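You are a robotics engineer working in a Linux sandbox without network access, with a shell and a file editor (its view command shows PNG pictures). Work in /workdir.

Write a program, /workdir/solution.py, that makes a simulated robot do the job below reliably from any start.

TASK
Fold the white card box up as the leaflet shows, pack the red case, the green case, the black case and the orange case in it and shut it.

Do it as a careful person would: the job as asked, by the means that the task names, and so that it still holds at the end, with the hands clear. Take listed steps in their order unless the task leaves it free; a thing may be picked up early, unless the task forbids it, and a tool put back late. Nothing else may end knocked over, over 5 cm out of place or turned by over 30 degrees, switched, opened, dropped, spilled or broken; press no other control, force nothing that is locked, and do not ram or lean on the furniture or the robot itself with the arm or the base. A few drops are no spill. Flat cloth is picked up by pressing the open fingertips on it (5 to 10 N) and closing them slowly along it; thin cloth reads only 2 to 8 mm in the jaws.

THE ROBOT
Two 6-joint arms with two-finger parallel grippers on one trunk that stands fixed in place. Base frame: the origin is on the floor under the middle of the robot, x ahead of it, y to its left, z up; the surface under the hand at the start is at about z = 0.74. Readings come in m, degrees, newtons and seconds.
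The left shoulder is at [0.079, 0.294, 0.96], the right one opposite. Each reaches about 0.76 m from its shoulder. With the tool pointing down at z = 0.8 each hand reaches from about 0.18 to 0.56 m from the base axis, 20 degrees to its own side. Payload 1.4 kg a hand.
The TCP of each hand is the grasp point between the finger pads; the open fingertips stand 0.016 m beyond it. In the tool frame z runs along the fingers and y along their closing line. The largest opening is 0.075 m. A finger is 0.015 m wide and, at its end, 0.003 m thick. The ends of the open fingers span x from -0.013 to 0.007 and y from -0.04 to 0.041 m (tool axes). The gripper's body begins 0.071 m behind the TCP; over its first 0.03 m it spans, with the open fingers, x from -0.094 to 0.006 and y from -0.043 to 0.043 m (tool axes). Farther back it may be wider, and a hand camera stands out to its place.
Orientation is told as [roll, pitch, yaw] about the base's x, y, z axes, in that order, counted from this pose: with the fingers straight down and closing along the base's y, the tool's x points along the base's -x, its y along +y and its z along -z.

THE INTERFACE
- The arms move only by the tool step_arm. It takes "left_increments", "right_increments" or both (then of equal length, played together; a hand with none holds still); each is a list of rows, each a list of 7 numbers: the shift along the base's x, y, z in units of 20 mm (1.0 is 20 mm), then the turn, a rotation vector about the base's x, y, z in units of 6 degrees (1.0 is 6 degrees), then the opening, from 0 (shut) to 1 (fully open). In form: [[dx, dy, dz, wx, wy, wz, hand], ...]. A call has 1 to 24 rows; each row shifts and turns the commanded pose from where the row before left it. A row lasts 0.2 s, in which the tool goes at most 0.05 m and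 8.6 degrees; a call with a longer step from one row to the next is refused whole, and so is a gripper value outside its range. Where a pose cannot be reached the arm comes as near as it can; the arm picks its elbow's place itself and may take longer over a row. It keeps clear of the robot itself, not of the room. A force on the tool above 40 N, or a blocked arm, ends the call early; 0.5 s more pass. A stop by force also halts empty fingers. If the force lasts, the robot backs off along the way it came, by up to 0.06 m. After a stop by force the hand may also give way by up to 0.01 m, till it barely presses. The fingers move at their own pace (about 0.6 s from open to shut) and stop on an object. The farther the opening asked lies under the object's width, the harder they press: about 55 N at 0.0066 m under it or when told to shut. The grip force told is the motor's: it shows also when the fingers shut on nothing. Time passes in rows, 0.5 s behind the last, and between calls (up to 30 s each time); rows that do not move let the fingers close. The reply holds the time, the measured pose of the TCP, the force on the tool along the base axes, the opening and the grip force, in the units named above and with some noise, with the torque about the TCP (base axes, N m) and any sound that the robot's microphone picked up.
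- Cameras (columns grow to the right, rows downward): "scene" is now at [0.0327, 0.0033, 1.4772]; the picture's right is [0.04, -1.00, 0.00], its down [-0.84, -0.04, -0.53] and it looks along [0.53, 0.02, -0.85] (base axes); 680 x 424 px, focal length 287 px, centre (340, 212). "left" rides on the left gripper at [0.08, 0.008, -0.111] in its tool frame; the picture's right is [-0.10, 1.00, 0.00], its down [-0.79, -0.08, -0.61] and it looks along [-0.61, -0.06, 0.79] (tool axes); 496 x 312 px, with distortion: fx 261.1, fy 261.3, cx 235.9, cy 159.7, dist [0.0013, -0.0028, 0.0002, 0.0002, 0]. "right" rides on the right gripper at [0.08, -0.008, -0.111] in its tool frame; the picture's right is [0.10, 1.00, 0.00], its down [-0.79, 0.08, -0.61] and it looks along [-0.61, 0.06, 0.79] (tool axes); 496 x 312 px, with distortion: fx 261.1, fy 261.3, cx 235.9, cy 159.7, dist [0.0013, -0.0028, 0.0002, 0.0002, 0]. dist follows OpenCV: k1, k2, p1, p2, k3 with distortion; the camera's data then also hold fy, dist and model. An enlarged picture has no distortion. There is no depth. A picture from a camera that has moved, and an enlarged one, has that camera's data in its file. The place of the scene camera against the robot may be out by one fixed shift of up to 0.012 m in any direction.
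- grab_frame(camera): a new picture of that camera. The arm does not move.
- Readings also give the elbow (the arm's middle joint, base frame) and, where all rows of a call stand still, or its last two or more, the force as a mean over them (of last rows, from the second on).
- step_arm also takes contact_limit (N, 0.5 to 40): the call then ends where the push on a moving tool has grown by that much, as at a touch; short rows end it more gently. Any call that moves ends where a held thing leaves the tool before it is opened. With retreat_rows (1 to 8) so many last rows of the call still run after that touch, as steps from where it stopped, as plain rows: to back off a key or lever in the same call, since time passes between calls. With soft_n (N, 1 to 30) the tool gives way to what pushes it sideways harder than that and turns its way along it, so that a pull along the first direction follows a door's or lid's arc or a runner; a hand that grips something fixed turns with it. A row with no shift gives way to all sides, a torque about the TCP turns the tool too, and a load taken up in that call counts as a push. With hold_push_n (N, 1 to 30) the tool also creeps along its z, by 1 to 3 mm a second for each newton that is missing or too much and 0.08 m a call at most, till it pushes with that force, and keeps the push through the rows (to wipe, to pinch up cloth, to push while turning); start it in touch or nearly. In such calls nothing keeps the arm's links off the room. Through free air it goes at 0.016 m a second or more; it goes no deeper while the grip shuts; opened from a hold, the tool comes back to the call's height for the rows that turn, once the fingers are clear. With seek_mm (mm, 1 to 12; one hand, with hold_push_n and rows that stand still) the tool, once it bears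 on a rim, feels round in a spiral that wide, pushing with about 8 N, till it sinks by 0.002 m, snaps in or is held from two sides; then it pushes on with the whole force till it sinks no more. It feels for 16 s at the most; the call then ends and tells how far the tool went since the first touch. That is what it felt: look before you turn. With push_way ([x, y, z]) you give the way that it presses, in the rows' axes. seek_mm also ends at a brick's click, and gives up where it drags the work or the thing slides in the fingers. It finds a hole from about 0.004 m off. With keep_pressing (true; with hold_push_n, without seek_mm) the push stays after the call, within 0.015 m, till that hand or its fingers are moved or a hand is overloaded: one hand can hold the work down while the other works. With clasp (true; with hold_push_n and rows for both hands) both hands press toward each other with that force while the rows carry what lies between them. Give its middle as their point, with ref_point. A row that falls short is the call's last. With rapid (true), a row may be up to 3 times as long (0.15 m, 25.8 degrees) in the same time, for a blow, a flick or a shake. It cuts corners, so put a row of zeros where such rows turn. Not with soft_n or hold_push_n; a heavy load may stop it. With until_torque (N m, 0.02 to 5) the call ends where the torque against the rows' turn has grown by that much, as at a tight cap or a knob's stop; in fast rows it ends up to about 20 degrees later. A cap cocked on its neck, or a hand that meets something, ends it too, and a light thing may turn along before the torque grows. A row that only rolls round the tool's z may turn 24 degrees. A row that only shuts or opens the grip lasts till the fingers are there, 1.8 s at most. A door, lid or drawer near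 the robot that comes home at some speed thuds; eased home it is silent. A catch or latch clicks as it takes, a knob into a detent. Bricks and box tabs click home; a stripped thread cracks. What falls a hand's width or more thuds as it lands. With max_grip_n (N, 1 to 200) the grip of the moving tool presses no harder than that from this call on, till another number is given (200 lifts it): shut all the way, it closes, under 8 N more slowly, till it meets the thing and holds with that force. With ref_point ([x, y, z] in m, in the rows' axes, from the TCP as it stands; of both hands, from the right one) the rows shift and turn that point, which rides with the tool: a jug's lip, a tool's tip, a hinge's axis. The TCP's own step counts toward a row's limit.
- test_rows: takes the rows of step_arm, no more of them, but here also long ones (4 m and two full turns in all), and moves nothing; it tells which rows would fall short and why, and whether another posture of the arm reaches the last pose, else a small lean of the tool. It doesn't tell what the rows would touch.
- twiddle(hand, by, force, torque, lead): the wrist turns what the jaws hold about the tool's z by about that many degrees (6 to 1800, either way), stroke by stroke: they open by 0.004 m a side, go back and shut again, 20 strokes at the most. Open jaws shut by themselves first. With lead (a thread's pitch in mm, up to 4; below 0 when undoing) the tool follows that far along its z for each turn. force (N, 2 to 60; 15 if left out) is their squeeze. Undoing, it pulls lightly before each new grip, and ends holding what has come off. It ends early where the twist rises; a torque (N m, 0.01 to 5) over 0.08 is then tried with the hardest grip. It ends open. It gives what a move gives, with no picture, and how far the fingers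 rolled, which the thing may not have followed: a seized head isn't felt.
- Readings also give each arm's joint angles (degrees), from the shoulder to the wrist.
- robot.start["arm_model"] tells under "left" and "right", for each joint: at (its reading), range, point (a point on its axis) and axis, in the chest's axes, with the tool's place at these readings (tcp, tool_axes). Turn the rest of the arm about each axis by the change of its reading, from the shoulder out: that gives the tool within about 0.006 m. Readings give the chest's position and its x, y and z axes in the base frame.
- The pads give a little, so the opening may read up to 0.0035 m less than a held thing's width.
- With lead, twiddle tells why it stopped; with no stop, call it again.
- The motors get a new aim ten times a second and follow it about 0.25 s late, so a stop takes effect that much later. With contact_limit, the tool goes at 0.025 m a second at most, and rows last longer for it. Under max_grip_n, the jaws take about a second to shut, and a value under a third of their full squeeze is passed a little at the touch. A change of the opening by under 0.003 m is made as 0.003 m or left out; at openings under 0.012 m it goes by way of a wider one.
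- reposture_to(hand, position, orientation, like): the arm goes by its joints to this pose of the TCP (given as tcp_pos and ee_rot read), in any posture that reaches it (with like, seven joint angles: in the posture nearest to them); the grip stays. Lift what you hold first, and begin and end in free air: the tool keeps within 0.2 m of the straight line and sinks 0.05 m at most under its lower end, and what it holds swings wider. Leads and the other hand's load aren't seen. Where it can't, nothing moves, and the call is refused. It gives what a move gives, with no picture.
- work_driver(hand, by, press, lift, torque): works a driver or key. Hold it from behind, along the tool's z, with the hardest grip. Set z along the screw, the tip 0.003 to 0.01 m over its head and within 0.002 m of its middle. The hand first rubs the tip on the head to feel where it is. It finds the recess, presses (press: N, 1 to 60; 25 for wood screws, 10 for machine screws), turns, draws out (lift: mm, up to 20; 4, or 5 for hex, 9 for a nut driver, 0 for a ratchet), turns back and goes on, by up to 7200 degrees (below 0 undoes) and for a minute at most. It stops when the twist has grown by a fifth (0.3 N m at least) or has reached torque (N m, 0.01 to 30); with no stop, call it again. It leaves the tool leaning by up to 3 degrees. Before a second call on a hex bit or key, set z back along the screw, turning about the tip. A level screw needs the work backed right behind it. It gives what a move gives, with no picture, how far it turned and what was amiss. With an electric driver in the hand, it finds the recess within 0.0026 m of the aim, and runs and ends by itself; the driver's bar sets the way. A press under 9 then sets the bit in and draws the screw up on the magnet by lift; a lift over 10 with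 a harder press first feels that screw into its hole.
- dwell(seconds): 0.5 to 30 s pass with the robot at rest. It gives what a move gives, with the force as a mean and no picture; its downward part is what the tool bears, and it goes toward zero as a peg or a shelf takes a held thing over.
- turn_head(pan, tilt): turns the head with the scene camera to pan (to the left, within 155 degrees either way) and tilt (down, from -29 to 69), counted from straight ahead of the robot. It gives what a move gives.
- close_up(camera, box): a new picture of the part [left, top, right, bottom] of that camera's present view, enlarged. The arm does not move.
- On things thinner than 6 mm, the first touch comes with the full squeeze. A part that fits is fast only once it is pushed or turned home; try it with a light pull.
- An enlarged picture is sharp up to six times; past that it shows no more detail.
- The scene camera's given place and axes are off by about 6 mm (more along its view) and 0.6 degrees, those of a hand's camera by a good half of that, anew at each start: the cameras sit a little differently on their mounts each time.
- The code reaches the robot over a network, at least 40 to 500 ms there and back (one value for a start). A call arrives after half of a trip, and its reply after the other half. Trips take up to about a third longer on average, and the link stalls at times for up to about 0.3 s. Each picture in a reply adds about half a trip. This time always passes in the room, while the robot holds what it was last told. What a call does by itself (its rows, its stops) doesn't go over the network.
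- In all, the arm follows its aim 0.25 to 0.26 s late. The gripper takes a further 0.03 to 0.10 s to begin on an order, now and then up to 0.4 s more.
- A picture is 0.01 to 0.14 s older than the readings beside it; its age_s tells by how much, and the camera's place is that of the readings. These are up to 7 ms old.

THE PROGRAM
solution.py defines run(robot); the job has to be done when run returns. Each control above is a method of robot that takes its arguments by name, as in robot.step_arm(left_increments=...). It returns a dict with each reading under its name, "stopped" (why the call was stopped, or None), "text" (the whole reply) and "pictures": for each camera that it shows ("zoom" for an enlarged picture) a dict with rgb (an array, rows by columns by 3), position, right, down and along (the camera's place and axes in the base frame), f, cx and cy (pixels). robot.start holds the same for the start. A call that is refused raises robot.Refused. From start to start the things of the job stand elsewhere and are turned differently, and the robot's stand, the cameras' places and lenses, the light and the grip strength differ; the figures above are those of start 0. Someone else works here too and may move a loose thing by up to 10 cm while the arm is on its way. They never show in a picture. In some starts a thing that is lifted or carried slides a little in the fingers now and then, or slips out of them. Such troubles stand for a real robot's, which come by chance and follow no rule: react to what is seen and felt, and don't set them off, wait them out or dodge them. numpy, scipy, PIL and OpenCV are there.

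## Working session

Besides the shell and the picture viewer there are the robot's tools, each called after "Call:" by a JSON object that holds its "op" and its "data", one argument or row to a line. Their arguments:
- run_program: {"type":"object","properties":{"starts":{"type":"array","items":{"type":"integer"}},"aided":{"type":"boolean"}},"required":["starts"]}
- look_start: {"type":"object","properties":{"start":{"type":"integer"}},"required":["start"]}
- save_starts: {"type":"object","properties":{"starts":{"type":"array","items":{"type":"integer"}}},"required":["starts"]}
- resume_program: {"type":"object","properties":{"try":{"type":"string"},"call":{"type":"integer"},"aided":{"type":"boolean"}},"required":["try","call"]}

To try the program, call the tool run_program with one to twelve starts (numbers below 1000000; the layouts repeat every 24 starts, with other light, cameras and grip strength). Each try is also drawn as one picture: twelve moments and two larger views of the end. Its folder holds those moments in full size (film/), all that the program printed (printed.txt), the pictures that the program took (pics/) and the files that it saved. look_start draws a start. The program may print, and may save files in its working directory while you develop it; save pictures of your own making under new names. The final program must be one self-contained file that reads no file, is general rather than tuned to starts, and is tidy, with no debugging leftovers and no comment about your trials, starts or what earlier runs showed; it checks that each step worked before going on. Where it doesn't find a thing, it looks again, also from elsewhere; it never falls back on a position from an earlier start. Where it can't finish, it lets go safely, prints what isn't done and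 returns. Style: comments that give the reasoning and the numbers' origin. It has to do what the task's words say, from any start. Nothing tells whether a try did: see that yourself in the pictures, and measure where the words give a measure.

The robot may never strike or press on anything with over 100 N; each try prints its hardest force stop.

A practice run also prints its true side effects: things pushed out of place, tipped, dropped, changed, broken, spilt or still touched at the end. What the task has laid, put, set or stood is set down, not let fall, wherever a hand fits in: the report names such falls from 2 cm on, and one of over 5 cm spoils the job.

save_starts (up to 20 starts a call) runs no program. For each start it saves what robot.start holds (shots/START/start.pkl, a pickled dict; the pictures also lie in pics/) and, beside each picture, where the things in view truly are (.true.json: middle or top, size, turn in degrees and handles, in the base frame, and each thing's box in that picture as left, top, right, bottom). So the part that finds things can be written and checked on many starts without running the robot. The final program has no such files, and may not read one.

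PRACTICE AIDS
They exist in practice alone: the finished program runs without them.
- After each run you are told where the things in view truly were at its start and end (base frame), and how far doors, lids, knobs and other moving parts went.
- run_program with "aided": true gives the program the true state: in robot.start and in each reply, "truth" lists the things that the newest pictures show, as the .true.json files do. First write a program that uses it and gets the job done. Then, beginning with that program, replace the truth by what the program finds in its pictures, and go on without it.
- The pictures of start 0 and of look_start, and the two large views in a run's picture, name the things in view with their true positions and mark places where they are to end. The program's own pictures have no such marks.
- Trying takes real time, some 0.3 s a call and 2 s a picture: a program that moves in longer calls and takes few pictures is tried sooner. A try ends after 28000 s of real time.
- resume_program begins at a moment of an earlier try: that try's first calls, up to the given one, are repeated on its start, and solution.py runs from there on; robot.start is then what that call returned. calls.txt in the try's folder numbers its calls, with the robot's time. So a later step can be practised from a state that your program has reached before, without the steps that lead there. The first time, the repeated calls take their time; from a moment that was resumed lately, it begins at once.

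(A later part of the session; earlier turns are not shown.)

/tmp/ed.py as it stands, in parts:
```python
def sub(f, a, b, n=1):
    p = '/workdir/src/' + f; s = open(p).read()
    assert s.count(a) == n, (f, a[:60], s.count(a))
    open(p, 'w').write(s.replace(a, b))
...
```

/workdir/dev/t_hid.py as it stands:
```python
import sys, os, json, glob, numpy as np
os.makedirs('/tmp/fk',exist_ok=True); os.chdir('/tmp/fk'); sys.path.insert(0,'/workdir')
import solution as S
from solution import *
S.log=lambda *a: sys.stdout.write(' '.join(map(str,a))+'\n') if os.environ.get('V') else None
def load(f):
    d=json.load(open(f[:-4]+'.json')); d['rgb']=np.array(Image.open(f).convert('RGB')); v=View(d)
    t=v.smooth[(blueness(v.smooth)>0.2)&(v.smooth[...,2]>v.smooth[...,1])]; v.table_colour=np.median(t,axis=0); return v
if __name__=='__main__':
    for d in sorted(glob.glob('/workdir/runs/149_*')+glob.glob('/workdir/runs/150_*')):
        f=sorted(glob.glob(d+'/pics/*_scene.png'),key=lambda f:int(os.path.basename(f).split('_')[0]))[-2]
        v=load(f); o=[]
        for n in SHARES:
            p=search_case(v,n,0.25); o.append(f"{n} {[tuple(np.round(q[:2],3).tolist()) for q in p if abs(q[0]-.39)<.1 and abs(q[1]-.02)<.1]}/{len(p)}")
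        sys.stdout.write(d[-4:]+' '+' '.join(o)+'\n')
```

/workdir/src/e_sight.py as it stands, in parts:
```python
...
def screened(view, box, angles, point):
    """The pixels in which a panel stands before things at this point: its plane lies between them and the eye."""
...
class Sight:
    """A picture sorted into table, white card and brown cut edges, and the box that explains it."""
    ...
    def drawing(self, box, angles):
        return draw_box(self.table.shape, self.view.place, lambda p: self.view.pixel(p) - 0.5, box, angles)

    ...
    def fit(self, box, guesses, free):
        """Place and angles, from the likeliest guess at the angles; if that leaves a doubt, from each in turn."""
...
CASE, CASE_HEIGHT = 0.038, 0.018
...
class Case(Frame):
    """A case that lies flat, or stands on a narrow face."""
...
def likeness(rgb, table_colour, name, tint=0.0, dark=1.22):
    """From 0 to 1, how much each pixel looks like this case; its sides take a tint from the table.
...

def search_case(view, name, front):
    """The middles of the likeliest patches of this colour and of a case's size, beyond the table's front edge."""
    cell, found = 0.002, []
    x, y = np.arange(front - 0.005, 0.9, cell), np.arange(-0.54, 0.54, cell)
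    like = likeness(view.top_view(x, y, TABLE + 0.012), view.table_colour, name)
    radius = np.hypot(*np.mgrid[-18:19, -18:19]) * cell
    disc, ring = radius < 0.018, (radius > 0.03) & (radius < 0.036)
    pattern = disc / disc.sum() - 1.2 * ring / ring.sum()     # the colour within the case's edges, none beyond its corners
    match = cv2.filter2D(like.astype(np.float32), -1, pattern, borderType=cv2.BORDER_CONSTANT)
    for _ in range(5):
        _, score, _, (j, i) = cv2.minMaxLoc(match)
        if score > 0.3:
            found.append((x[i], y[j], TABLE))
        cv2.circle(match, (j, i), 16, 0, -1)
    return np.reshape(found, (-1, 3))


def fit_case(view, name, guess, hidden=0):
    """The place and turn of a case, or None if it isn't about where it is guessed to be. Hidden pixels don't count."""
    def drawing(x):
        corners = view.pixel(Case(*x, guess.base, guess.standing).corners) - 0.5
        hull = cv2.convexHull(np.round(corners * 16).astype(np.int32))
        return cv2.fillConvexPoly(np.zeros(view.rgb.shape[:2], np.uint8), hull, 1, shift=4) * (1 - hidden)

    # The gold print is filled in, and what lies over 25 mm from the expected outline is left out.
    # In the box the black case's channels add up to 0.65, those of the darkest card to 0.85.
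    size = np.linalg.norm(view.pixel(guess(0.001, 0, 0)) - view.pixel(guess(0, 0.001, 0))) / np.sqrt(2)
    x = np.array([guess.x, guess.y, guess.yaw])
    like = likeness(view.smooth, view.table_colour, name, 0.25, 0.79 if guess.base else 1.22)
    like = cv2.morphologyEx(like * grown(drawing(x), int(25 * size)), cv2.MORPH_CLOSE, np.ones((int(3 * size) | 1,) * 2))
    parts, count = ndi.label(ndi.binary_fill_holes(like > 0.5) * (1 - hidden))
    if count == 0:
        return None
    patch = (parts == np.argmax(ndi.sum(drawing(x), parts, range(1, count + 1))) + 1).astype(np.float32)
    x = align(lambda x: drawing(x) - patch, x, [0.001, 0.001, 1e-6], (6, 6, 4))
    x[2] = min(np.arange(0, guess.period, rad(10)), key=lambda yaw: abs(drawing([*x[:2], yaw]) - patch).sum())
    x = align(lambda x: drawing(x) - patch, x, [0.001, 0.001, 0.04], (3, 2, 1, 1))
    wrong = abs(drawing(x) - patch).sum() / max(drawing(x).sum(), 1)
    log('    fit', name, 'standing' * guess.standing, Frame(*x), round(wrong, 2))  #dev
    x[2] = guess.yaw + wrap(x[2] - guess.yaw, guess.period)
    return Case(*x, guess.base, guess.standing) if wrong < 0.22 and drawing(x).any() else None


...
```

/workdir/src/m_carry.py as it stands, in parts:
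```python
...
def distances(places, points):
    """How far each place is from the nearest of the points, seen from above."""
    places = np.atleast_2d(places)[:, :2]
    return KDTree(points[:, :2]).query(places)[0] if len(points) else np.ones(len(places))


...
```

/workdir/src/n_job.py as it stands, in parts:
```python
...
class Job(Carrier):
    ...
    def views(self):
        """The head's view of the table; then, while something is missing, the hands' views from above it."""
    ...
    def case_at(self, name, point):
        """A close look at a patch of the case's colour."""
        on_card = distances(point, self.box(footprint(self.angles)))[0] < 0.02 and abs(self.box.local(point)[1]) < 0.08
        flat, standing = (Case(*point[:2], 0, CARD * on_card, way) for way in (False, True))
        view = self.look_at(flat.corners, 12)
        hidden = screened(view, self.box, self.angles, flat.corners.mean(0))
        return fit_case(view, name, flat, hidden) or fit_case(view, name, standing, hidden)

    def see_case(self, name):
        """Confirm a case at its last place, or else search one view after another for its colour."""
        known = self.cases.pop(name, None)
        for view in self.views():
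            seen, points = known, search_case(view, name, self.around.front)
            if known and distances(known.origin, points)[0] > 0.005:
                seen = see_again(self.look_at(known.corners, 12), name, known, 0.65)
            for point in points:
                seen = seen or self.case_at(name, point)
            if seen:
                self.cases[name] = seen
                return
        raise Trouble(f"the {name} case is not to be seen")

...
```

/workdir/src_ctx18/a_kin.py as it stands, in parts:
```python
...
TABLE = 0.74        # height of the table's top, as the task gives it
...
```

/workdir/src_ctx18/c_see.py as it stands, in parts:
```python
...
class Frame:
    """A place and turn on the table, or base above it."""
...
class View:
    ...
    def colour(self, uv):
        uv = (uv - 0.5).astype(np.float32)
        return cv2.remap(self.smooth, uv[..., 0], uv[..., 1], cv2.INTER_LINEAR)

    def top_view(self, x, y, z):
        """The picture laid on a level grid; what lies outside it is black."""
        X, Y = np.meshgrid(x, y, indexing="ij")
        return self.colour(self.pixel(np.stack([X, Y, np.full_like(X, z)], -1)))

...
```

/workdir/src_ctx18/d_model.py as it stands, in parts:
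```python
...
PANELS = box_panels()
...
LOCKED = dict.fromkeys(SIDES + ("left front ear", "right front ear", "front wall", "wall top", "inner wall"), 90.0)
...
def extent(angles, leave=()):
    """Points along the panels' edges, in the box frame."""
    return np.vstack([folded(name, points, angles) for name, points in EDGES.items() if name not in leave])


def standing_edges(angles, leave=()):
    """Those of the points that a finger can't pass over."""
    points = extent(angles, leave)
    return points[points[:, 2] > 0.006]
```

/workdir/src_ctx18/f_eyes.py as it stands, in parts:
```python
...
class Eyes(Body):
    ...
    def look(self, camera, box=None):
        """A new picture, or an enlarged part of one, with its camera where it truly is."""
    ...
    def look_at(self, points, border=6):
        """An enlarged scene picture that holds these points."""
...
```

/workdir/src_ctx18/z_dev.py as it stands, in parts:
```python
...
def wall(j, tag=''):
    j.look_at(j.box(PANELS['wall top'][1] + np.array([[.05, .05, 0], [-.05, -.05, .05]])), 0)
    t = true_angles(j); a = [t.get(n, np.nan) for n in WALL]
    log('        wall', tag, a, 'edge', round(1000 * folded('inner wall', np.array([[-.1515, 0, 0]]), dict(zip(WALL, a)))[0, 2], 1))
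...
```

```bash
cd /workdir && cat > dev/t_hid2.py <<'EOF'
import sys; sys.path.insert(0,'/workdir/dev')
from t_hid import *
def srch(view,name,front,dark,tint=0):
    cell, found = 0.002, []
    x, y = np.arange(front - 0.005, 0.9, cell), np.arange(-0.54, 0.54, cell)
    like = likeness(view.top_view(x, y, TABLE + 0.012), view.table_colour, name, tint, dark)
    radius = np.hypot(*np.mgrid[-18:19, -18:19]) * cell
    disc, ring = radius < 0.018, (radius > 0.03) & (radius < 0.036)
    pattern = disc / disc.sum() - 1.2 * ring / ring.sum()
    match = cv2.filter2D(like.astype(np.float32), -1, pattern, borderType=cv2.BORDER_CONSTANT)
    for _ in range(4):
        _, score, _, (j, i) = cv2.minMaxLoc(match)
        found.append(f"({x[i]:.3f},{y[j]:.3f}):{score:.2f}")
        cv2.circle(match, (j, i), 16, 0, -1)
    return ' '.join(found)
for d in sorted(glob.glob('/workdir/runs/149_*')+glob.glob('/workdir/runs/150_*')):
    f=sorted(glob.glob(d+'/pics/*_scene.png'),key=lambda f:int(os.path.basename(f).split('_')[0]))[-2]
    n=int(os.path.basename(f).split('_')[0]); z=d+f'/pics/{n+1}_zoom.png'
    v=load(f)
    sys.stdout.write(d[-4:]+' '+srch(v,'black',.25,.85)+' | '+srch(load(z),'black',.25,.85)[:42]+'\n')
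for f in ('825_scene','827_zoom','835_left','841_right'):
    sys.stdout.write(f+srch(load('/workdir/runs/150_start1033/pics/'+f+'.png'),'orange',.25,1)+'\n')
EOF
python3 dev/t_hid2.py
```

```text
1012 (0.439,-0.004):0.78 (0.513,0.522):0.76 (0.517,-0.526):0.74 (0.375,-0.498):0.60 | (0.439,-0.004):0.72 (0.345,-0.024):0.12 (0
1013 (0.409,-0.014):0.80 (0.383,-0.524):0.72 (0.383,0.510):0.64 (0.433,0.524):0.57 | (0.409,-0.014):0.76 (0.305,-0.032):0.19 (0
1014 (0.517,-0.526):0.74 (0.383,0.524):0.67 (0.485,-0.524):0.58 (0.375,-0.494):0.55 | (0.341,0.002):0.72 (0.291,-0.030):0.14 (0.
1015 (0.407,-0.012):0.80 (0.383,0.518):0.72 (0.381,-0.524):0.64 (0.415,0.526):0.51 | (0.407,-0.012):0.78 (0.311,-0.038):0.12 (0
1016 (0.381,-0.020):0.74 (0.357,-0.526):0.64 (0.501,0.528):0.63 (0.369,0.510):0.62 | (0.387,-0.020):0.82 (0.283,-0.052):0.22 (0
1017 (0.389,-0.002):0.80 (0.387,0.522):0.77 (0.385,-0.520):0.72 (0.417,-0.526):0.57 | (0.395,0.002):0.82 (0.367,-0.014):0.14 (0.
1018 (0.373,0.516):0.71 (0.267,0.338):0.69 (0.387,0.000):0.68 (0.371,-0.516):0.64 | (0.385,0.004):0.75 (0.337,-0.034):0.14 (0.
1019 (0.405,-0.002):0.82 (0.379,0.524):0.70 (0.393,-0.516):0.64 (0.439,-0.524):0.58 | (0.403,-0.002):0.77 (0.335,-0.012):0.31 (0
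1020 (0.373,0.522):0.75 (0.381,-0.518):0.69 (0.341,-0.004):0.67 (0.417,-0.528):0.52 | (0.341,-0.002):0.75 (0.295,-0.036):0.13 (0
1021 (0.373,-0.524):0.74 (0.331,-0.010):0.71 (0.369,0.468):0.60 (0.525,0.514):0.54 | (0.335,-0.004):0.68 (0.389,-0.032):0.27 (0
1022 (0.375,0.522):0.75 (0.525,-0.530):0.65 (0.381,-0.500):0.57 (0.389,0.016):0.57 | (0.395,0.020):0.76 (0.289,-0.018):0.15 (0.
1023 (0.451,0.052):0.74 (0.387,-0.512):0.70 (0.397,0.524):0.62 (0.425,-0.528):0.55 | (0.459,0.048):0.77 (0.427,0.050):0.15 (0.3
1024 (0.387,0.518):0.74 (0.385,-0.522):0.73 (0.343,0.000):0.64 (0.437,0.528):0.47 | (0.349,0.000):0.77 (0.301,-0.034):0.12 (0.
1025 (0.403,-0.002):0.78 (0.379,0.522):0.73 (0.391,-0.520):0.67 (0.423,-0.524):0.60 | (0.411,0.002):0.80 (0.313,-0.028):0.19 (0.
1026 (0.377,0.524):0.75 (0.395,-0.516):0.67 (0.381,0.456):0.59 (0.433,-0.524):0.58 | (0.341,0.008):0.78 (0.313,-0.012):0.17 (0.
1027 (0.381,0.522):0.76 (0.381,-0.524):0.75 (0.339,-0.004):0.73 (0.413,0.528):0.41 | (0.335,0.000):0.78 (0.293,-0.036):0.18 (0.
1028 (0.365,0.522):0.78 (0.433,-0.008):0.74 (0.379,-0.526):0.65 (0.529,0.522):0.51 | (0.433,-0.008):0.66 (0.465,-0.010):0.10 (0
1029 (0.339,0.008):0.72 (0.535,0.518):0.69 (0.517,-0.530):0.63 (0.395,-0.516):0.63 | (0.343,0.012):0.68 (0.395,-0.022):0.32 (0.
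1030 (0.335,0.026):0.81 (0.377,-0.524):0.76 (0.373,0.522):0.72 (0.347,-0.510):0.42 | (0.339,0.030):0.71 (0.311,0.014):0.18 (0.4
1031 (0.371,0.522):0.73 (0.351,0.000):0.68 (0.369,-0.512):0.63 (0.425,-0.524):0.58 | (0.353,0.008):0.80 (0.323,-0.004):0.22 (0.
1032 (0.415,0.006):0.77 (0.387,0.518):0.71 (0.381,-0.524):0.69 (0.419,0.524):0.53 | (0.413,0.004):0.78 (0.305,-0.022):0.17 (0.
1033 (0.405,-0.518):0.74 (0.419,-0.068):0.65 (0.395,0.512):0.64 (0.527,0.528):0.60 | (0.419,-0.066):0.71 (0.387,-0.068):0.21 (0
1034 (0.377,-0.002):0.82 (0.375,0.522):0.77 (0.381,-0.524):0.76 (0.407,0.528):0.45 | (0.387,0.000):0.70 (0.357,-0.012):0.21 (0.
1035 (0.405,-0.008):0.83 (0.391,-0.520):0.69 (0.523,0.526):0.68 (0.483,0.522):0.58 | (0.407,-0.008):0.80 (0.321,-0.032):0.20 (0
825_scene(0.593,-0.328):0.19 (0.485,-0.008):0.04 (0.513,0.008):0.00 (0.599,-0.242):0.00
827_zoom(0.493,-0.008):0.41 (0.487,0.248):0.00 (0.505,0.078):0.00 (0.505,-0.098):0.00
835_left(0.487,-0.038):0.26 (0.499,-0.008):0.02 (0.483,0.214):0.00 (0.499,0.046):0.00
841_right(0.489,0.020):0.32 (0.329,-0.070):0.00 (0.361,-0.068):0.00 (0.495,0.152):0.00
```

```bash
cd /workdir && python3 - <<'EOF'
import sys; sys.path.insert(0,'dev')
from ed import *
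sub('e_sight.py','def search_case(view, name, front):','def search_case(view, name, front, dark=1.22):')
sub('e_sight.py','''TABLE + 0.012), view.table_colour, name)''','''TABLE + 0.012), view.table_colour, name, dark=dark)''')
sub('e_sight.py','''    return Case(*x, guess.base, guess.standing) if wrong < 0.22 and drawing(x).any() else None
''','''    enough = drawing(x).sum() > (15 * size) ** 2    # any speck could pass for a corner
    return Case(*x, guess.base, guess.standing) if wrong < 0.22 and enough else None
''')
sub('n_job.py','''    def see_case(self, name):
        """Confirm a case at its last place, or else search one view after another for its colour."""
        known = self.cases.pop(name, None)
        for view in self.views():
            seen, points = known, search_case(view, name, self.around.front)
''','''    def patches(self, name):
        """Where the case's colour shows, view by view. The box, in whose shade it may have fallen, gets a close look."""
        for view in self.views():
            yield search_case(view, name, self.around.front)
            if view is self.overview:
                yield search_case(self.look_at(self.box(extent(self.angles)), 20), name, self.around.front, 0.85)

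    def see_case(self, name):
        """Confirm a case at its last place, or else search one view after another for its colour."""
        known = self.cases.pop(name, None)
        for points in self.patches(name):
            seen = known
''')
EOF
./mk.sh x4
cat > dev/t_hid3.py <<'EOF'
import sys; sys.path.insert(0,'/workdir/dev')
from t_hid import *
P='/workdir/runs/150_start1033/pics/'
ang={**dict.fromkeys(PANELS,0.),**LOCKED,'left back ear':89,'right back ear':89,'left wing':92,'right wing':92,'flap':45}
v=load(P+'827_zoom.png'); box,ang=Sight(v).fit(Frame(.393,-.036,np.pi),[ang],[])
sys.stdout.write(str(box)+'\n')
v=load(P+'832_zoom.png')
flat,st=(Case(.493,-.008,0,0,w) for w in (False,True))
h=screened(v,box,ang,flat.corners.mean(0))
for g in (flat,st): c=fit_case(v,'orange',g,h); sys.stdout.write(str(c)+'\n')
im=v.rgb.copy(); im[h>0]=im[h>0]*[1,.5,1]; Image.fromarray(im).save('/workdir/pics/hid.png')
EOF
V=1 python3 dev/t_hid3.py
```

```text
(0.4056, -0.0375, 179.6)
    fit orange  (0.4802, -0.0081, 0.4) 0.04
(0.4802, -0.0081, 0.4)
    fit orange standing (0.4768, -0.0079, -0.3) 0.03
(0.4768, -0.0079, -0.3)
```

View /workdir/pics/hid.png

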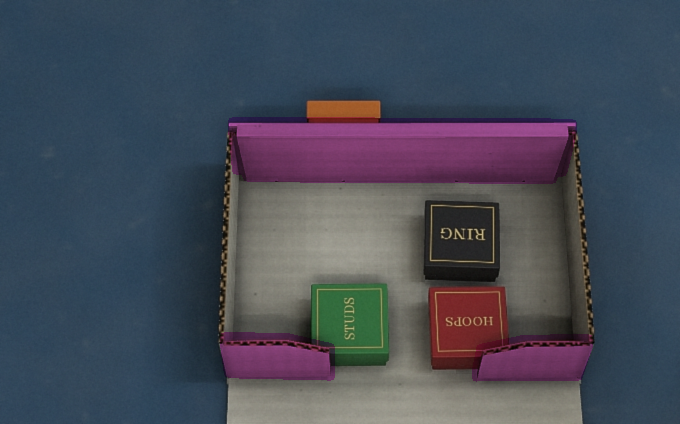

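```bash
cd /workdir && python3 - <<'EOF'
import sys; sys.path.insert(0,'dev')
from ed import *
sub('n_job.py','''        return fit_case(view, name, flat, hidden) or fit_case(view, name, standing, hidden)
''','''        case = fit_case(view, name, flat, hidden)
        # Half hidden, a standing case looks like a flat one that reaches under the wall.
        if case is None or distances(case.origin, self.box(standing_edges(self.angles)))[0] < CASE / 2 - 0.003:
            return fit_case(view, name, standing, hidden) or case
        return case
''')
EOF
./mk.sh x4
```

```text
(no output)
```

Call:
{"op": "run_program", "data": {
  "starts": [1033,2,5,7,9,12,14,16,18,20,22,23],
  "aided": true
}}

```text
start 1033: the program ran to its end; ended at 1481 s after 891 calls; force stops 0; side effects: none; picture: runs/151_start1033/film.png
truly, at the start (base frame, m): white card box middle [0.43, 0.041, 0.741], turned -80.0 degrees; red case middle [0.338, 0.214, 0.749], turned 14.0 degrees; white card box inside top [0.432, 0.041, 0.743], turned -80.0 degrees; green case middle [0.409, 0.305, 0.749], turned -96.0 degrees; black case middle [0.335, -0.193, 0.749], turned -61.0 degrees; orange case middle [0.5, -0.164, 0.749], turned 130.0 degrees; white card box right front ear middle [0.366, -0.081, 0.741], turned to -0.0 degrees (shut 90.0, open 0.0); white card box left side middle [0.411, 0.147, 0.741], turned to 0.0 degrees (shut 90.0, open 0.0); white card box inner wall middle [0.3, 0.017, 0.741], turned to 0.0 degrees (shut 90.0, open 0.0); white card box wall top middle [0.324, 0.021, 0.741], turned to -0.0 degrees (shut 90.0, open 0.0); white card box front wall middle [0.348, 0.026, 0.741], turned to -0.0 degrees (shut 90.0, open 0.0); white card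 box left front ear middle [0.327, 0.132, 0.741], turned to -0.0 degrees (shut 90.0, open 0.0); white card box right side middle [0.45, -0.066, 0.741], turned to 0.0 degrees (shut 90.0, open 0.0); white card box left back ear middle [0.492, 0.162, 0.741], turned to 0.0 degrees (shut 90.0, open 0.0); slim brass core middle [0.39, -0.28, 0.751], turned -90.0 degrees; white card box left lid wing middle [0.574, 0.167, 0.741], turned to 0.0 degrees (shut 90.0, open 0.0)
truly, at the end (base frame, m): white card box middle [0.426, 0.018, 0.741], turned -1.0 degrees; red case middle [0.396, 0.049, 0.752], turned -1.0 degrees; white card box inside top [0.426, 0.02, 0.743], turned -1.0 degrees; green case middle [0.457, 0.0, 0.752], turned 178.0 degrees; black case middle [0.395, -0.002, 0.752], turned -92.0 degrees; orange case middle [0.455, 0.047, 0.752], turned 180.0 degrees; pressure plate middle [0.375, -0.45, 0.744], turned -90.0 degrees; stout brass core middle [0.39, -0.34, 0.751], turned -90.0 degrees; slim brass core middle [0.39, -0.28, 0.751], turned -90.0 degrees; thumb nut middle [0.39, -0.565, 0.747], turned -90.0 degrees; yellow mould half middle [0.48, -0.31, 0.748], turned -90.0 degrees; mould clamp middle [0.51, -0.45, 0.776], turned -90.0 degrees; thumb nut middle [0.39, -0.63, 0.747], turned -90.0 degrees; pink mould half middle [0.48, -0.595, 0.748], turned -90.0 degrees; bush block middle [0.57, -0.31, 0.75], turned -90.0 degrees; white card box left back ear middle [0.365, 0.078, 0.763], turned to 89.3 degrees (shut 90.0, open 0.0)
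truly, parts that move: white card box right front ear turns from 90 (shut) to 0 (open) degrees: -0 at the start, -0 to 146.2 on the way, 89.5 at the end; white card box left side turns from 90 (shut) to 0 (open) degrees: 0 at the start, 0 to 134.5 on the way, 89.7 at the end; white card box inner wall turns from 90 (shut) to 0 (open) degrees: 0 at the start, 0 to 109.1 on the way, 85.4 at the end; white card box wall top turns from 90 (shut) to 0 (open) degrees: -0 at the start, -0 to 95.8 on the way, 93.8 at the end; white card box front wall turns from 90 (shut) to 0 (open) degrees: -0 at the start, -0 to 92.7 on the way, 89.3 at the end; white card box left front ear turns from 90 (shut) to 0 (open) degrees: -0 at the start, -0.6 to 139.6 on the way, 89.5 at the end; white card box right side turns from 90 (shut) to 0 (open) degrees: 0 at the start, 0 to 129.2 on the way, 89.7 at the end; white card box left back ear turns from 90 (shut) to 0 (open) degrees: 0 at the start, -0.6 to 172 on the way, 89.3 at the end
Trying again: practice drop
Trying again: practice drop
Trying again: practice drop
Trying again: practice drop
The box is folded, packed and shut.

start 2: the program ran to its end; ended at 1290 s after 920 calls; force stops 0; side effects: none; picture: runs/151_start2/film.png
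truly, at the start (base frame, m): white card box middle [0.483, -0.074, 0.741], turned 39.0 degrees; red case middle [0.587, 0.096, 0.749], turned -85.0 degrees; white card box inside top [0.482, -0.073, 0.743], turned 39.0 degrees; green case middle [0.735, 0.075, 0.749], turned 168.0 degrees; black case middle [0.44, -0.269, 0.749], turned 146.0 degrees; orange case middle [0.333, -0.302, 0.749], turned -1.0 degrees; white card box left front ear middle [0.453, -0.208, 0.741], turned to -0.0 degrees (shut 90.0, open 0.0); slim brass core middle [0.39, -0.38, 0.751], turned -90.0 degrees; white card box left side middle [0.399, -0.142, 0.741], turned to 0.0 degrees (shut 90.0, open 0.0); stout brass core middle [0.39, -0.44, 0.751], turned -90.0 degrees; yellow mould half middle [0.48, -0.41, 0.748], turned -90.0 degrees; white card box left back ear middle [0.347, -0.077, 0.741], turned to 0.0 degrees (shut 90.0, open 0.0); white card box front wall middle [0.535, -0.139, 0.741], turned to -0.0 degrees (shut 90.0, open 0.0); white card box wall top middle [0.551, -0.158, 0.741], turned to -0.0 degrees (shut 90.0, open 0.0); white card box inner wall middle [0.566, -0.177, 0.741], turned to 0.0 degrees (shut 90.0, open 0.0); bush block middle [0.57, -0.41, 0.75], turned -90.0 degrees
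truly, at the end (base frame, m): white card box middle [0.421, 0.023, 0.741], turned -1.0 degrees; red case middle [0.449, 0.004, 0.762], turned 77.0 degrees; white card box inside top [0.421, 0.025, 0.743], turned -1.0 degrees; black case middle [0.39, 0.057, 0.762], turned 178.0 degrees; slim brass core middle [0.39, -0.38, 0.751], turned -90.0 degrees; stout brass core middle [0.39, -0.44, 0.751], turned -90.0 degrees; pressure plate middle [0.375, -0.55, 0.744], turned -90.0 degrees; yellow mould half middle [0.48, -0.41, 0.748], turned -90.0 degrees; mould clamp middle [0.51, -0.55, 0.776], turned -90.0 degrees; brass sprue bush middle [0.57, -0.41, 0.762], turned -90.0 degrees; thumb nut middle [0.39, -0.665, 0.747], turned -90.0 degrees; bush block middle [0.57, -0.41, 0.75], turned -90.0 degrees; white card box back wall middle [0.422, 0.086, 0.763], turned to 87.1 degrees (shut 90.0, open 0.0); thumb nut middle [0.39, -0.73, 0.747], turned -90.0 degrees; pink mould half middle [0.48, -0.695, 0.748], turned -90.0 degrees; white card box left lid wing middle [0.339, 0.029, 0.767], turned to 89.7 degrees (shut 90.0, open 0.0)
truly, parts that move: white card box left front ear turns from 90 (shut) to 0 (open) degrees: -0 at the start, -0 to 153.1 on the way, 89.5 at the end; white card box left side turns from 90 (shut) to 0 (open) degrees: 0 at the start, 0 to 130.1 on the way, 89.7 at the end; white card box left back ear turns from 90 (shut) to 0 (open) degrees: 0 at the start, 0 to 166.6 on the way, 89.3 at the end; white card box front wall turns from 90 (shut) to 0 (open) degrees: -0 at the start, -0 to 90.6 on the way, 89.3 at the end; white card box wall top turns from 90 (shut) to 0 (open) degrees: -0 at the start, -0 to 94 on the way, 93.9 at the end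; white card box inner wall turns from 90 (shut) to 0 (open) degrees: 0 at the start, 0 to 108.9 on the way, 85.1 at the end; white card box lid flap turns from 90 (shut) to 0 (open) degrees: 0 at the start, 0 to 102.7 on the way, 85.4 at the end; white card box right lid wing turns from 90 (shut) to 0 (open) degrees: 0 at the start, 0 to 172 on the way, 92.3 at the end
Trying again: practice drop
Trying again: the red case is not to be seen
Trying again: the red case is not to be seen
Trying again: practice drop
Trying again: practice drop
Trying again: practice drop
The box is folded, packed and shut.

start 5: the program ran to its end; ended at 1387 s after 974 calls; force stops 0; side effects: orange case was let fall 5 cm into its place; picture: runs/151_start5/film.png
truly, at the start (base frame, m): white card box middle [0.405, 0.007, 0.741], turned -101.0 degrees; red case middle [0.381, 0.198, 0.749], turned -165.0 degrees; white card box inside top [0.407, 0.006, 0.743], turned -101.0 degrees; green case middle [0.512, 0.246, 0.749], turned -146.0 degrees; black case middle [0.454, -0.258, 0.749], turned -124.0 degrees; orange case middle [0.418, -0.162, 0.749], turned 21.0 degrees; white card box left front ear middle [0.341, 0.128, 0.741], turned to -0.0 degrees (shut 90.0, open 0.0); white card box right side middle [0.385, -0.1, 0.741], turned to 0.0 degrees (shut 90.0, open 0.0); white card box left side middle [0.425, 0.113, 0.741], turned to 0.0 degrees (shut 90.0, open 0.0); white card box right front ear middle [0.302, -0.084, 0.741], turned to -0.0 degrees (shut 90.0, open 0.0); white card box right back ear middle [0.467, -0.115, 0.741], turned to 0.0 degrees (shut 90.0, open 0.0); slim brass core middle [0.34, -0.33, 0.751], turned -90.0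 degrees; white card box front wall middle [0.323, 0.022, 0.741], turned to -0.0 degrees (shut 90.0, open 0.0); white card box wall top middle [0.299, 0.026, 0.741], turned to -0.0 degrees (shut 90.0, open 0.0); white card box inner wall middle [0.275, 0.031, 0.741], turned to 0.0 degrees (shut 90.0, open 0.0); white card box left back ear middle [0.506, 0.098, 0.741], turned to 0.0 degrees (shut 90.0, open 0.0)
truly, at the end (base frame, m): white card box middle [0.383, 0.016, 0.741], turned -3.0 degrees; red case middle [0.415, 0.044, 0.752], turned 177.0 degrees; white card box inside top [0.383, 0.018, 0.743], turned -3.0 degrees; green case middle [0.356, 0.046, 0.752], turned 87.0 degrees; black case middle [0.409, -0.005, 0.752], turned -94.0 degrees; orange case middle [0.372, -0.073, 0.749], turned 64.0 degrees; stout brass core middle [0.34, -0.39, 0.751], turned -90.0 degrees; slim brass core middle [0.34, -0.33, 0.751], turned -90.0 degrees; pressure plate middle [0.325, -0.5, 0.744], turned -90.0 degrees; yellow mould half middle [0.43, -0.36, 0.748], turned -90.0 degrees; white card box lid flap middle [0.394, 0.244, 0.755], turned to 51.2 degrees (shut 90.0, open 0.0); white card box left lid wing middle [0.31, 0.184, 0.757], turned to 94.6 degrees (shut 90.0, open 0.0); mould clamp middle [0.46, -0.5, 0.776], turned -90.0 degrees; thumb nut middle [0.34, -0.615, 0.747], turned -90.0 degrees; brass sprue bush middle [0.52, -0.36, 0.762], turned -90.0 degrees; bush block middle [0.52, -0.36, 0.75], turned -90.0 degrees
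truly, parts that move: white card box left front ear turns from 90 (shut) to 0 (open) degrees: -0 at the start, -0.3 to 142.3 on the way, 89.5 at the end; white card box right side turns from 90 (shut) to 0 (open) degrees: 0 at the start, 0 to 133.1 on the way, 88.7 at the end; white card box left side turns from 90 (shut) to 0 (open) degrees: 0 at the start, 0 to 134.3 on the way, 88.7 at the end; white card box right front ear turns from 90 (shut) to 0 (open) degrees: -0 at the start, -0 to 140.7 on the way, 89.5 at the end; white card box right back ear turns from 90 (shut) to 0 (open) degrees: 0 at the start, 0 to 172 on the way, 89.7 at the end; white card box front wall turns from 90 (shut) to 0 (open) degrees: -0 at the start, -0 to 90.9 on the way, 89.3 at the end; white card box wall top turns from 90 (shut) to 0 (open) degrees: -0 at the start, -0 to 95.9 on the way, 82.7 at the end; white card box inner wall turns from 90 (shut) to 0 (open) degrees: 0 at the start, 0 to 109.8 on the way, 96.2 at the end
Trying again: practice drop
Trying again: practice drop
Trying again: practice drop
Trying again: practice drop
Trying again: the orange case has been moved
Trying again: the orange case has been moved
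Trying again: the orange case has been moved
Trying again: the orange case has been moved
Trying again: the orange case has been moved
Trying again: the orange case has been moved
Trying again: the orange case has been moved
Giving up: more tries bring no progress. Not done: orange, lid.

start 7: the program ran to its end; ended at 1736 s after 924 calls; force stops 1, the hardest at 40 N; side effects: none; picture: runs/151_start7/film.png
truly, at the start (base frame, m): white card box middle [0.456, -0.019, 0.741], turned -58.0 degrees; red case middle [0.42, 0.233, 0.749], turned -92.0 degrees; white card box inside top [0.458, -0.019, 0.743], turned -58.0 degrees; green case middle [0.505, 0.239, 0.749], turned 131.0 degrees; black case middle [0.48, -0.301, 0.749], turned -161.0 degrees; orange case middle [0.283, -0.281, 0.749], turned 86.0 degrees; white card box right front ear middle [0.44, -0.156, 0.741], turned to -0.0 degrees (shut 90.0, open 0.0); white card box left front ear middle [0.327, 0.028, 0.741], turned to -0.0 degrees (shut 90.0, open 0.0); white card box left side middle [0.399, 0.073, 0.741], turned to 0.0 degrees (shut 90.0, open 0.0); white card box inner wall middle [0.343, -0.089, 0.741], turned to 0.0 degrees (shut 90.0, open 0.0); white card box wall top middle [0.364, -0.076, 0.741], turned to -0.0 degrees (shut 90.0, open 0.0); white card box front wall middle [0.385, -0.063, 0.741], turned to -0.0 degrees (shut 90.0, open 0.0); white card box left back ear middle [0.47, 0.116, 0.741], turned to 0.0 degrees (shut 90.0, open 0.0); white card box right side middle [0.513, -0.112, 0.741], turned to 0.0 degrees (shut 90.0, open 0.0); slim brass core middle [0.34, -0.38, 0.751], turned -90.0 degrees; white card box back wall middle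 [0.527, 0.024, 0.741], turned to -0.0 degrees (shut 90.0, open 0.0)
truly, at the end (base frame, m): white card box middle [0.384, 0.02, 0.741], turned -4.0 degrees; red case middle [0.415, 0.048, 0.752], turned -4.0 degrees; white card box inside top [0.384, 0.022, 0.743], turned -4.0 degrees; green case middle [0.356, 0.053, 0.752], turned -4.0 degrees; slim brass core middle [0.34, -0.38, 0.751], turned -90.0 degrees; stout brass core middle [0.34, -0.44, 0.751], turned -90.0 degrees; yellow mould half middle [0.43, -0.41, 0.748], turned -90.0 degrees; pressure plate middle [0.325, -0.55, 0.744], turned -90.0 degrees; brass sprue bush middle [0.52, -0.41, 0.762], turned -90.0 degrees; mould clamp middle [0.46, -0.55, 0.776], turned -90.0 degrees; bush block middle [0.52, -0.41, 0.75], turned -90.0 degrees; thumb nut middle [0.34, -0.665, 0.747], turned -90.0 degrees; white card box left back ear middle [0.325, 0.082, 0.763], turned to 89.3 degrees (shut 90.0, open 0.0); white card box back wall middle [0.387, 0.083, 0.763], turned to 87.3 degrees (shut 90.0, open 0.0); pink mould half middle [0.43, -0.695, 0.748], turned -90.0 degrees; white card box left lid wing middle [0.303, 0.03, 0.765], turned to 92.5 degrees (shut 90.0, open 0.0)
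truly, parts that move: white card box right front ear turns from 90 (shut) to 0 (open) degrees: -0 at the start, -0.3 to 141.7 on the way, 89.5 at the end; white card box left front ear turns from 90 (shut) to 0 (open) degrees: -0 at the start, -0 to 145.7 on the way, 89.5 at the end; white card box left side turns from 90 (shut) to 0 (open) degrees: 0 at the start, 0 to 129.3 on the way, 89.7 at the end; white card box inner wall turns from 90 (shut) to 0 (open) degrees: 0 at the start, 0 to 109.3 on the way, 85.7 at the end; white card box wall top turns from 90 (shut) to 0 (open) degrees: -0 at the start, -0 to 97.8 on the way, 93.4 at the end; white card box front wall turns from 90 (shut) to 0 (open) degrees: -0 at the start, -0 to 91.4 on the way, 89.3 at the end; white card box left back ear turns from 90 (shut) to 0 (open) degrees: 0 at the start, 0 to 172 on the way, 89.3 at the end; white card box right side turns from 90 (shut) to 0 (open) degrees: 0 at the start, 0 to 134.3 on the way, 89.7 at the end
Trying again: a move was cut short: stopped in row 3 (left hand): the force on the tool passed its limit at 40 N (the readings are from after the stop); the commanded pose is now the measured one
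Trying again: the finger slipped off the left wing
Trying again: the finger slipped off the left wing
Trying again: practice drop
Trying again: practice drop
Trying again: practice drop
Trying again: practice drop
The box is folded, packed and shut.

start 9: the program ran to its end; ended at 1073 s after 770 calls; force stops 0; side effects: red case was let fall 5 cm into its place; green case was let fall 4 cm into its place; orange case was let fall 4 cm into its place; picture: runs/151_start9/film.png
truly, at the start (base frame, m): white card box middle [0.511, 0.047, 0.741], turned -67.0 degrees; red case middle [0.41, 0.266, 0.749], turned 153.0 degrees; white card box inside top [0.512, 0.048, 0.743], turned -67.0 degrees; green case middle [0.547, 0.305, 0.749], turned 119.0 degrees; black case middle [0.414, -0.133, 0.749], turned -78.0 degrees; orange case middle [0.642, -0.159, 0.749], turned -65.0 degrees; white card box inner wall middle [0.389, -0.005, 0.741], turned to 0.0 degrees (shut 90.0, open 0.0); white card box wall top middle [0.411, 0.004, 0.741], turned to -0.0 degrees (shut 90.0, open 0.0); white card box right front ear middle [0.475, -0.086, 0.741], turned to -0.0 degrees (shut 90.0, open 0.0); white card box front wall middle [0.434, 0.014, 0.741], turned to -0.0 degrees (shut 90.0, open 0.0); slim brass core middle [0.44, -0.28, 0.751], turned -90.0 degrees; white card box left front ear middle [0.39, 0.112, 0.741], turned to -0.0 degrees (shut 90.0, open 0.0); stout brass core middle [0.44, -0.34, 0.751], turned -90.0 degrees; white card box right side middle [0.553, -0.052, 0.741], turned to 0.0 degrees (shut 90.0, open 0.0); yellow mould half middle [0.53, -0.31, 0.748], turned -90.0 degrees; white card box left side middle [0.468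, 0.146, 0.741], turned to 0.0 degrees (shut 90.0, open 0.0)
truly, at the end (base frame, m): white card box middle [0.439, 0.018, 0.741], turned -14.0 degrees; red case middle [0.423, 0.046, 0.752], turned 163.0 degrees; white card box inside top [0.439, 0.019, 0.743], turned -14.0 degrees; green case middle [0.463, -0.012, 0.752], turned 77.0 degrees; black case middle [0.477, 0.043, 0.762], turned -154.0 degrees; orange case middle [0.49, -0.029, 0.762], turned -10.0 degrees; pressure plate middle [0.425, -0.45, 0.744], turned -90.0 degrees; stout brass core middle [0.44, -0.34, 0.751], turned -90.0 degrees; slim brass core middle [0.44, -0.28, 0.751], turned -90.0 degrees; white card box left lid wing middle [0.399, 0.196, 0.757], turned to 91.9 degrees (shut 90.0, open 0.0); thumb nut middle [0.44, -0.565, 0.747], turned -90.0 degrees; white card box lid flap middle [0.493, 0.239, 0.755], turned to 53.7 degrees (shut 90.0, open 0.0); yellow mould half middle [0.53, -0.31, 0.748], turned -90.0 degrees; thumb nut middle [0.44, -0.63, 0.747], turned -90.0 degrees; mould clamp middle [0.56, -0.45, 0.776], turned -90.0 degrees; white card box lid middle [0.478, 0.174, 0.742], turned to 0.0 degrees (shut 90.0, open 0.0)
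truly, parts that move: white card box inner wall turns from 90 (shut) to 0 (open) degrees: 0 at the start, 0 to 109.9 on the way, 96.6 at the end; white card box wall top turns from 90 (shut) to 0 (open) degrees: -0 at the start, -0 to 97.8 on the way, 82.4 at the end; white card box right front ear turns from 90 (shut) to 0 (open) degrees: -0 at the start, -0 to 138.1 on the way, 89.5 at the end; white card box front wall turns from 90 (shut) to 0 (open) degrees: -0 at the start, -0 to 90.5 on the way, 89.4 at the end; white card box left front ear turns from 90 (shut) to 0 (open) degrees: -0 at the start, -0.1 to 145.6 on the way, 89.5 at the end; white card box right side turns from 90 (shut) to 0 (open) degrees: 0 at the start, 0 to 132.9 on the way, 88.6 at the end; white card box left side turns from 90 (shut) to 0 (open) degrees: 0 at the start, 0 to 133.5 on the way, 88.8 at the end; white card box left back ear turns from 90 (shut) to 0 (open) degrees: 0 at the start, -0.1 to 172 on the way, 88.5 at the end
Trying again: practice drop
Trying again: practice drop
Trying again: practice drop
Trying again: practice drop
Trying again: there is no room for the hands
Trying again: there is no room for the hands
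Trying again: there is no room for the hands
Trying again: there is no room for the hands
Trying again: there is no room for the hands
Trying again: there is no room for the hands
Trying again: there is no room for the hands
Giving up: more tries bring no progress. Not done: orange, lid.

start 12: the program ran to its end; ended at 1517 s after 937 calls; force stops 0; side effects: gift ring was dropped, not set down; black case was let fall 5 cm into its place; orange case was let fall 2 cm into its place; picture: runs/151_start12/film.png
truly, at the start (base frame, m): white card box middle [0.396, 0.11, 0.741], turned -106.0 degrees; red case middle [0.34, 0.422, 0.749], turned 156.0 degrees; white card box inside top [0.398, 0.11, 0.743], turned -106.0 degrees; green case middle [0.551, 0.263, 0.749], turned -169.0 degrees; black case middle [0.567, -0.113, 0.749], turned 18.0 degrees; orange case middle [0.271, -0.05, 0.749], turned -61.0 degrees; pressure plate middle [0.325, -0.4, 0.744], turned -90.0 degrees; thumb nut middle [0.34, -0.515, 0.747], turned -90.0 degrees; mould clamp middle [0.46, -0.4, 0.776], turned -90.0 degrees; pink mould half middle [0.43, -0.545, 0.748], turned -90.0 degrees; white card box left front ear middle [0.344, 0.238, 0.741], turned to -0.0 degrees (shut 90.0, open 0.0); stout brass core middle [0.34, -0.29, 0.751], turned -90.0 degrees; thumb nut middle [0.34, -0.58, 0.747], turned -90.0 degrees; white card box inner wall middle [0.269, 0.147, 0.741], turned to 0.0 degrees (shut 90.0, open 0.0); white card box wall top middle [0.292, 0.141, 0.741], turned to -0.0 degrees (shut 90.0, open 0.0); white card box front wall middle [0.316, 0.134, 0.741], turned to -0.0 degrees (shut 90.0, open 0.0)
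truly, at the end (base frame, m): white card box middle [0.381, 0.038, 0.741], turned -3.0 degrees; red case middle [0.41, 0.068, 0.752], turned 88.0 degrees; white card box inside top [0.382, 0.04, 0.743], turned -3.0 degrees; orange case middle [0.422, 0.033, 0.761], turned -90.0 degrees; pressure plate middle [0.325, -0.4, 0.744], turned -90.0 degrees; stout brass core middle [0.34, -0.29, 0.751], turned -90.0 degrees; thumb nut middle [0.34, -0.515, 0.747], turned -90.0 degrees; slim brass core middle [0.34, -0.23, 0.751], turned -90.0 degrees; mould clamp middle [0.46, -0.4, 0.776], turned -90.0 degrees; thumb nut middle [0.34, -0.58, 0.747], turned -90.0 degrees; yellow mould half middle [0.43, -0.26, 0.748], turned -90.0 degrees; pink mould half middle [0.43, -0.545, 0.748], turned -90.0 degrees; brass sprue bush middle [0.52, -0.26, 0.762], turned -90.0 degrees; bush block middle [0.52, -0.26, 0.75], turned -90.0 degrees; white card box back wall middle [0.385, 0.101, 0.763], turned to 87.3 degrees (shut 90.0, open 0.0); white card box left lid wing middle [0.301, 0.048, 0.765], turned to 93.1 degrees (shut 90.0, open 0.0)
truly, parts that move: white card box left front ear turns from 90 (shut) to 0 (open) degrees: -0 at the start, -0 to 137.8 on the way, 89.5 at the end; white card box inner wall turns from 90 (shut) to 0 (open) degrees: 0 at the start, 0 to 109.7 on the way, 85.9 at the end; white card box wall top turns from 90 (shut) to 0 (open) degrees: -0 at the start, -0 to 96.8 on the way, 93.2 at the end; white card box front wall turns from 90 (shut) to 0 (open) degrees: -0 at the start, -0 to 90.6 on the way, 89.3 at the end; white card box left side turns from 90 (shut) to 0 (open) degrees: 0 at the start, 0 to 128.4 on the way, 89.7 at the end; white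 card box back wall turns from 90 (shut) to 0 (open) degrees: -0 at the start, -0.3 to 90.6 on the way, 87.3 at the end; white card box right side turns from 90 (shut) to 0 (open) degrees: 0 at the start, 0 to 132.9 on the way, 89.4 at the end; white card box right front ear turns from 90 (shut) to 0 (open) degrees: -0 at the start, -0 to 136.6 on the way, 89.5 at the end
Trying again: the orange case has been moved
Trying again: practice drop
Trying again: practice drop
Trying again: the fingers missed the black case
Trying again: practice drop
Trying again: practice drop
Trying again: there is no room for the hands
Trying again: there is no room for the hands
Trying again: there is no room for the hands
The box is folded, packed and shut.

start 14: the program ran to its end; ended at 1386 s after 952 calls; force stops 0; side effects: red case was let fall 5 cm into its place; picture: runs/151_start14/film.png
truly, at the start (base frame, m): white card box middle [0.404, 0.157, 0.741], turned 114.0 degrees; red case middle [0.339, 0.374, 0.749], turned 70.0 degrees; white card box inside top [0.403, 0.156, 0.743], turned 114.0 degrees; green case middle [0.487, 0.369, 0.749], turned 7.0 degrees; black case middle [0.381, -0.07, 0.749], turned -28.0 degrees; orange case middle [0.301, -0.119, 0.749], turned -68.0 degrees; white card box left lid wing middle [0.295, 0.0, 0.741], turned to 0.0 degrees (shut 90.0, open 0.0); white card box left back ear middle [0.374, 0.024, 0.741], turned to 0.0 degrees (shut 90.0, open 0.0); white card box lid middle [0.257, 0.09, 0.741], turned to -0.0 degrees (shut 90.0, open 0.0); white card box lid flap middle [0.19, 0.06, 0.741], turned to 0.0 degrees (shut 90.0, open 0.0); white card box right back ear middle [0.285, 0.221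, 0.741], turned to 0.0 degrees (shut 90.0, open 0.0); white card box right side middle [0.36, 0.255, 0.741], turned to 0.0 degrees (shut 90.0, open 0.0); white card box back wall middle [0.329, 0.122, 0.741], turned to -0.0 degrees (shut 90.0, open 0.0); white card box right lid wing middle [0.215, 0.178, 0.741], turned to 0.0 degrees (shut 90.0, open 0.0); white card box left side middle [0.449, 0.058, 0.741], turned to 0.0 degrees (shut 90.0, open 0.0); white card box right front ear middle [0.438, 0.29, 0.741], turned to -0.0 degrees (shut 90.0, open 0.0)
truly, at the end (base frame, m): white card box middle [0.362, 0.021, 0.741], turned 0.0 degrees; red case middle [0.334, 0.049, 0.752], turned -96.0 degrees; white card box inside top [0.362, 0.023, 0.743], turned 0.0 degrees; green case middle [0.392, 0.05, 0.762], turned 90.0 degrees; black case middle [0.395, 0.006, 0.762], turned 99.0 degrees; stout brass core middle [0.29, -0.34, 0.751], turned -90.0 degrees; pressure plate middle [0.275, -0.45, 0.744], turned -90.0 degrees; slim brass core middle [0.29, -0.28, 0.751], turned -90.0 degrees; yellow mould half middle [0.38, -0.31, 0.748], turned -90.0 degrees; mould clamp middle [0.41, -0.45, 0.776], turned -90.0 degrees; thumb nut middle [0.29, -0.565, 0.747], turned -90.0 degrees; brass sprue bush middle [0.47, -0.31, 0.762], turned -90.0 degrees; bush block middle [0.47, -0.31, 0.75], turned -90.0 degrees; pink mould half middle [0.38, -0.595, 0.748], turned -90.0 degrees; thumb nut middle [0.29, -0.63, 0.747], turned -90.0 degrees; white card box left back ear middle [0.3, 0.079, 0.763], turned to 89.3 degrees (shut 90.0, open 0.0)
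truly, parts that move: white card box left lid wing turns from 90 (shut) to 0 (open) degrees: 0 at the start, 0 to 172 on the way, 91.2 at the end; white card box left back ear turns from 90 (shut) to 0 (open) degrees: 0 at the start, -0.1 to 167.1 on the way, 89.3 at the end; white card box lid turns from 90 (shut) to 0 (open) degrees: -0 at the start, -0 to 94.2 on the way, 94.1 at the end; white card box lid flap turns from 90 (shut) to 0 (open) degrees: 0 at the start, 0 to 105.2 on the way, 85.3 at the end; white card box right back ear turns from 90 (shut) to 0 (open) degrees: 0 at the start, 0 to 172 on the way, 89.3 at the end; white card box right side turns from 90 (shut) to 0 (open) degrees: 0 at the start, 0 to 133.9 on the way, 89.7 at the end; white card box back wall turns from 90 (shut) to 0 (open) degrees: -0 at the start, -0.5 to 90.6 on the way, 87.1 at the end; white card box right lid wing turns from 90 (shut) to 0 (open) degrees: 0 at the start, 0 to 172 on the way, 90.6 at the end
Trying again: practice drop
Trying again: practice drop
Trying again: the fingers missed the green case
Trying again: practice drop
Trying again: a move was cut short: stopped in row 8 (right hand): the held thing left the tool; the commanded pose is now the measured one
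The box is folded, packed and shut.

start 16: the program ran to its end; ended at 1598 s after 874 calls; force stops 0; side effects: none; picture: runs/151_start16/film.png
truly, at the start (base frame, m): white card box middle [0.389, 0.111, 0.741], turned 110.0 degrees; red case middle [0.367, 0.404, 0.749], turned -110.0 degrees; white card box inside top [0.387, 0.11, 0.743], turned 110.0 degrees; green case middle [0.282, 0.306, 0.749], turned 27.0 degrees; black case middle [0.59, -0.021, 0.749], turned -29.0 degrees; orange case middle [0.568, -0.151, 0.749], turned -79.0 degrees; white card box right side middle [0.352, 0.212, 0.741], turned to 0.0 degrees (shut 90.0, open 0.0); white card box right front ear middle [0.432, 0.241, 0.741], turned to -0.0 degrees (shut 90.0, open 0.0); pressure plate middle [0.325, -0.4, 0.744], turned -90.0 degrees; white card box right back ear middle [0.274, 0.183, 0.741], turned to 0.0 degrees (shut 90.0, open 0.0); stout brass core middle [0.34, -0.29, 0.751], turned -90.0 degrees; thumb nut middle [0.34, -0.515, 0.747], turned -90.0 degrees; white card box front wall middle [0.467, 0.139, 0.741], turned to -0.0 degrees (shut 90.0, open 0.0); mould clamp middle [0.46, -0.4, 0.776], turned -90.0 degrees; white card box wall top middle [0.49, 0.148, 0.741], turned to -0.0 degrees (shut 90.0, open 0.0); slim brass core middle [0.34, -0.23, 0.751], turned -90.0 degrees
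truly, at the end (base frame, m): white card box middle [0.377, 0.02, 0.741], turned -1.0 degrees; red case middle [0.347, 0.05, 0.752], turned 89.0 degrees; white card box inside top [0.377, 0.022, 0.743], turned -1.0 degrees; green case middle [0.406, 0.055, 0.752], turned -3.0 degrees; black case middle [0.349, 0.004, 0.752], turned 89.0 degrees; orange case middle [0.406, 0.002, 0.752], turned -3.0 degrees; pressure plate middle [0.325, -0.4, 0.744], turned -90.0 degrees; stout brass core middle [0.34, -0.29, 0.751], turned -90.0 degrees; thumb nut middle [0.34, -0.515, 0.747], turned -90.0 degrees; slim brass core middle [0.34, -0.23, 0.751], turned -90.0 degrees; mould clamp middle [0.46, -0.4, 0.776], turned -90.0 degrees; thumb nut middle [0.34, -0.58, 0.747], turned -90.0 degrees; yellow mould half middle [0.43, -0.26, 0.748], turned -90.0 degrees; pink mould half middle [0.43, -0.545, 0.748], turned -90.0 degrees; brass sprue bush middle [0.52, -0.26, 0.762], turned -90.0 degrees; bush block middle [0.52, -0.26, 0.75], turned -90.0 degrees
truly, parts that move: white card box right side turns from 90 (shut) to 0 (open) degrees: 0 at the start, 0 to 134.4 on the way, 89.7 at the end; white card box right front ear turns from 90 (shut) to 0 (open) degrees: -0 at the start, -0.5 to 155 on the way, 89.5 at the end; white card box right back ear turns from 90 (shut) to 0 (open) degrees: 0 at the start, -0.5 to 172 on the way, 89.3 at the end; white card box front wall turns from 90 (shut) to 0 (open) degrees: -0 at the start, -0 to 90.6 on the way, 89.3 at the end; white card box wall top turns from 90 (shut) to 0 (open) degrees: -0 at the start, -0 to 94.9 on the way, 93.9 at the end; white card box back wall turns from 90 (shut) to 0 (open) degrees: -0 at the start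, -0.4 to 90.6 on the way, 87.3 at the end; white card box lid turns from 90 (shut) to 0 (open) degrees: -0 at the start, -0 to 96 on the way, 96 at the end; white card box right lid wing turns from 90 (shut) to 0 (open) degrees: 0 at the start, 0 to 172 on the way, 95.2 at the end
Trying again: the orange case has been moved
Trying again: practice drop
Trying again: practice drop
Trying again: a move was cut short: stopped in row 9 (left hand): the held thing left the tool; the commanded pose is now the measured one
Trying again: practice drop
Trying again: practice drop
The box is folded, packed and shut.

start 18: the program ran to its end; ended at 1417 s after 842 calls; force stops 0; side effects: green case was let fall 3 cm into its place; picture: runs/151_start18/film.png
truly, at the start (base frame, m): white card box middle [0.374, -0.08, 0.741], turned -108.0 degrees; red case middle [0.336, 0.202, 0.749], turned -96.0 degrees; white card box inside top [0.376, -0.08, 0.743], turned -108.0 degrees; green case middle [0.36, 0.122, 0.749], turned 2.0 degrees; black case middle [0.23, -0.299, 0.749], turned 26.0 degrees; orange case middle [0.306, -0.266, 0.749], turned 144.0 degrees; white card box left front ear middle [0.325, 0.049, 0.741], turned to -0.0 degrees (shut 90.0, open 0.0); white card box inner wall middle [0.248, -0.04, 0.741], turned to 0.0 degrees (shut 90.0, open 0.0); white card box wall top middle [0.271, -0.047, 0.741], turned to -0.0 degrees (shut 90.0, open 0.0); white card box front wall middle [0.295, -0.055, 0.741], turned to -0.0 degrees (shut 90.0, open 0.0); white card box left side middle [0.407, 0.023, 0.741], turned to 0.0 degrees (shut 90.0, open 0.0); white card box right front ear middle [0.26, -0.157, 0.741], turned to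 -0.0 degrees (shut 90.0, open 0.0); white card box right side middle [0.342, -0.183, 0.741], turned to 0.0 degrees (shut 90.0, open 0.0); white card box left back ear middle [0.485, -0.002, 0.741], turned to 0.0 degrees (shut 90.0, open 0.0); white card box right back ear middle [0.42, -0.208, 0.741], turned to 0.0 degrees (shut 90.0, open 0.0); white card box back wall middle [0.454, -0.105, 0.741], turned to -0.0 degrees (shut 90.0, open 0.0)
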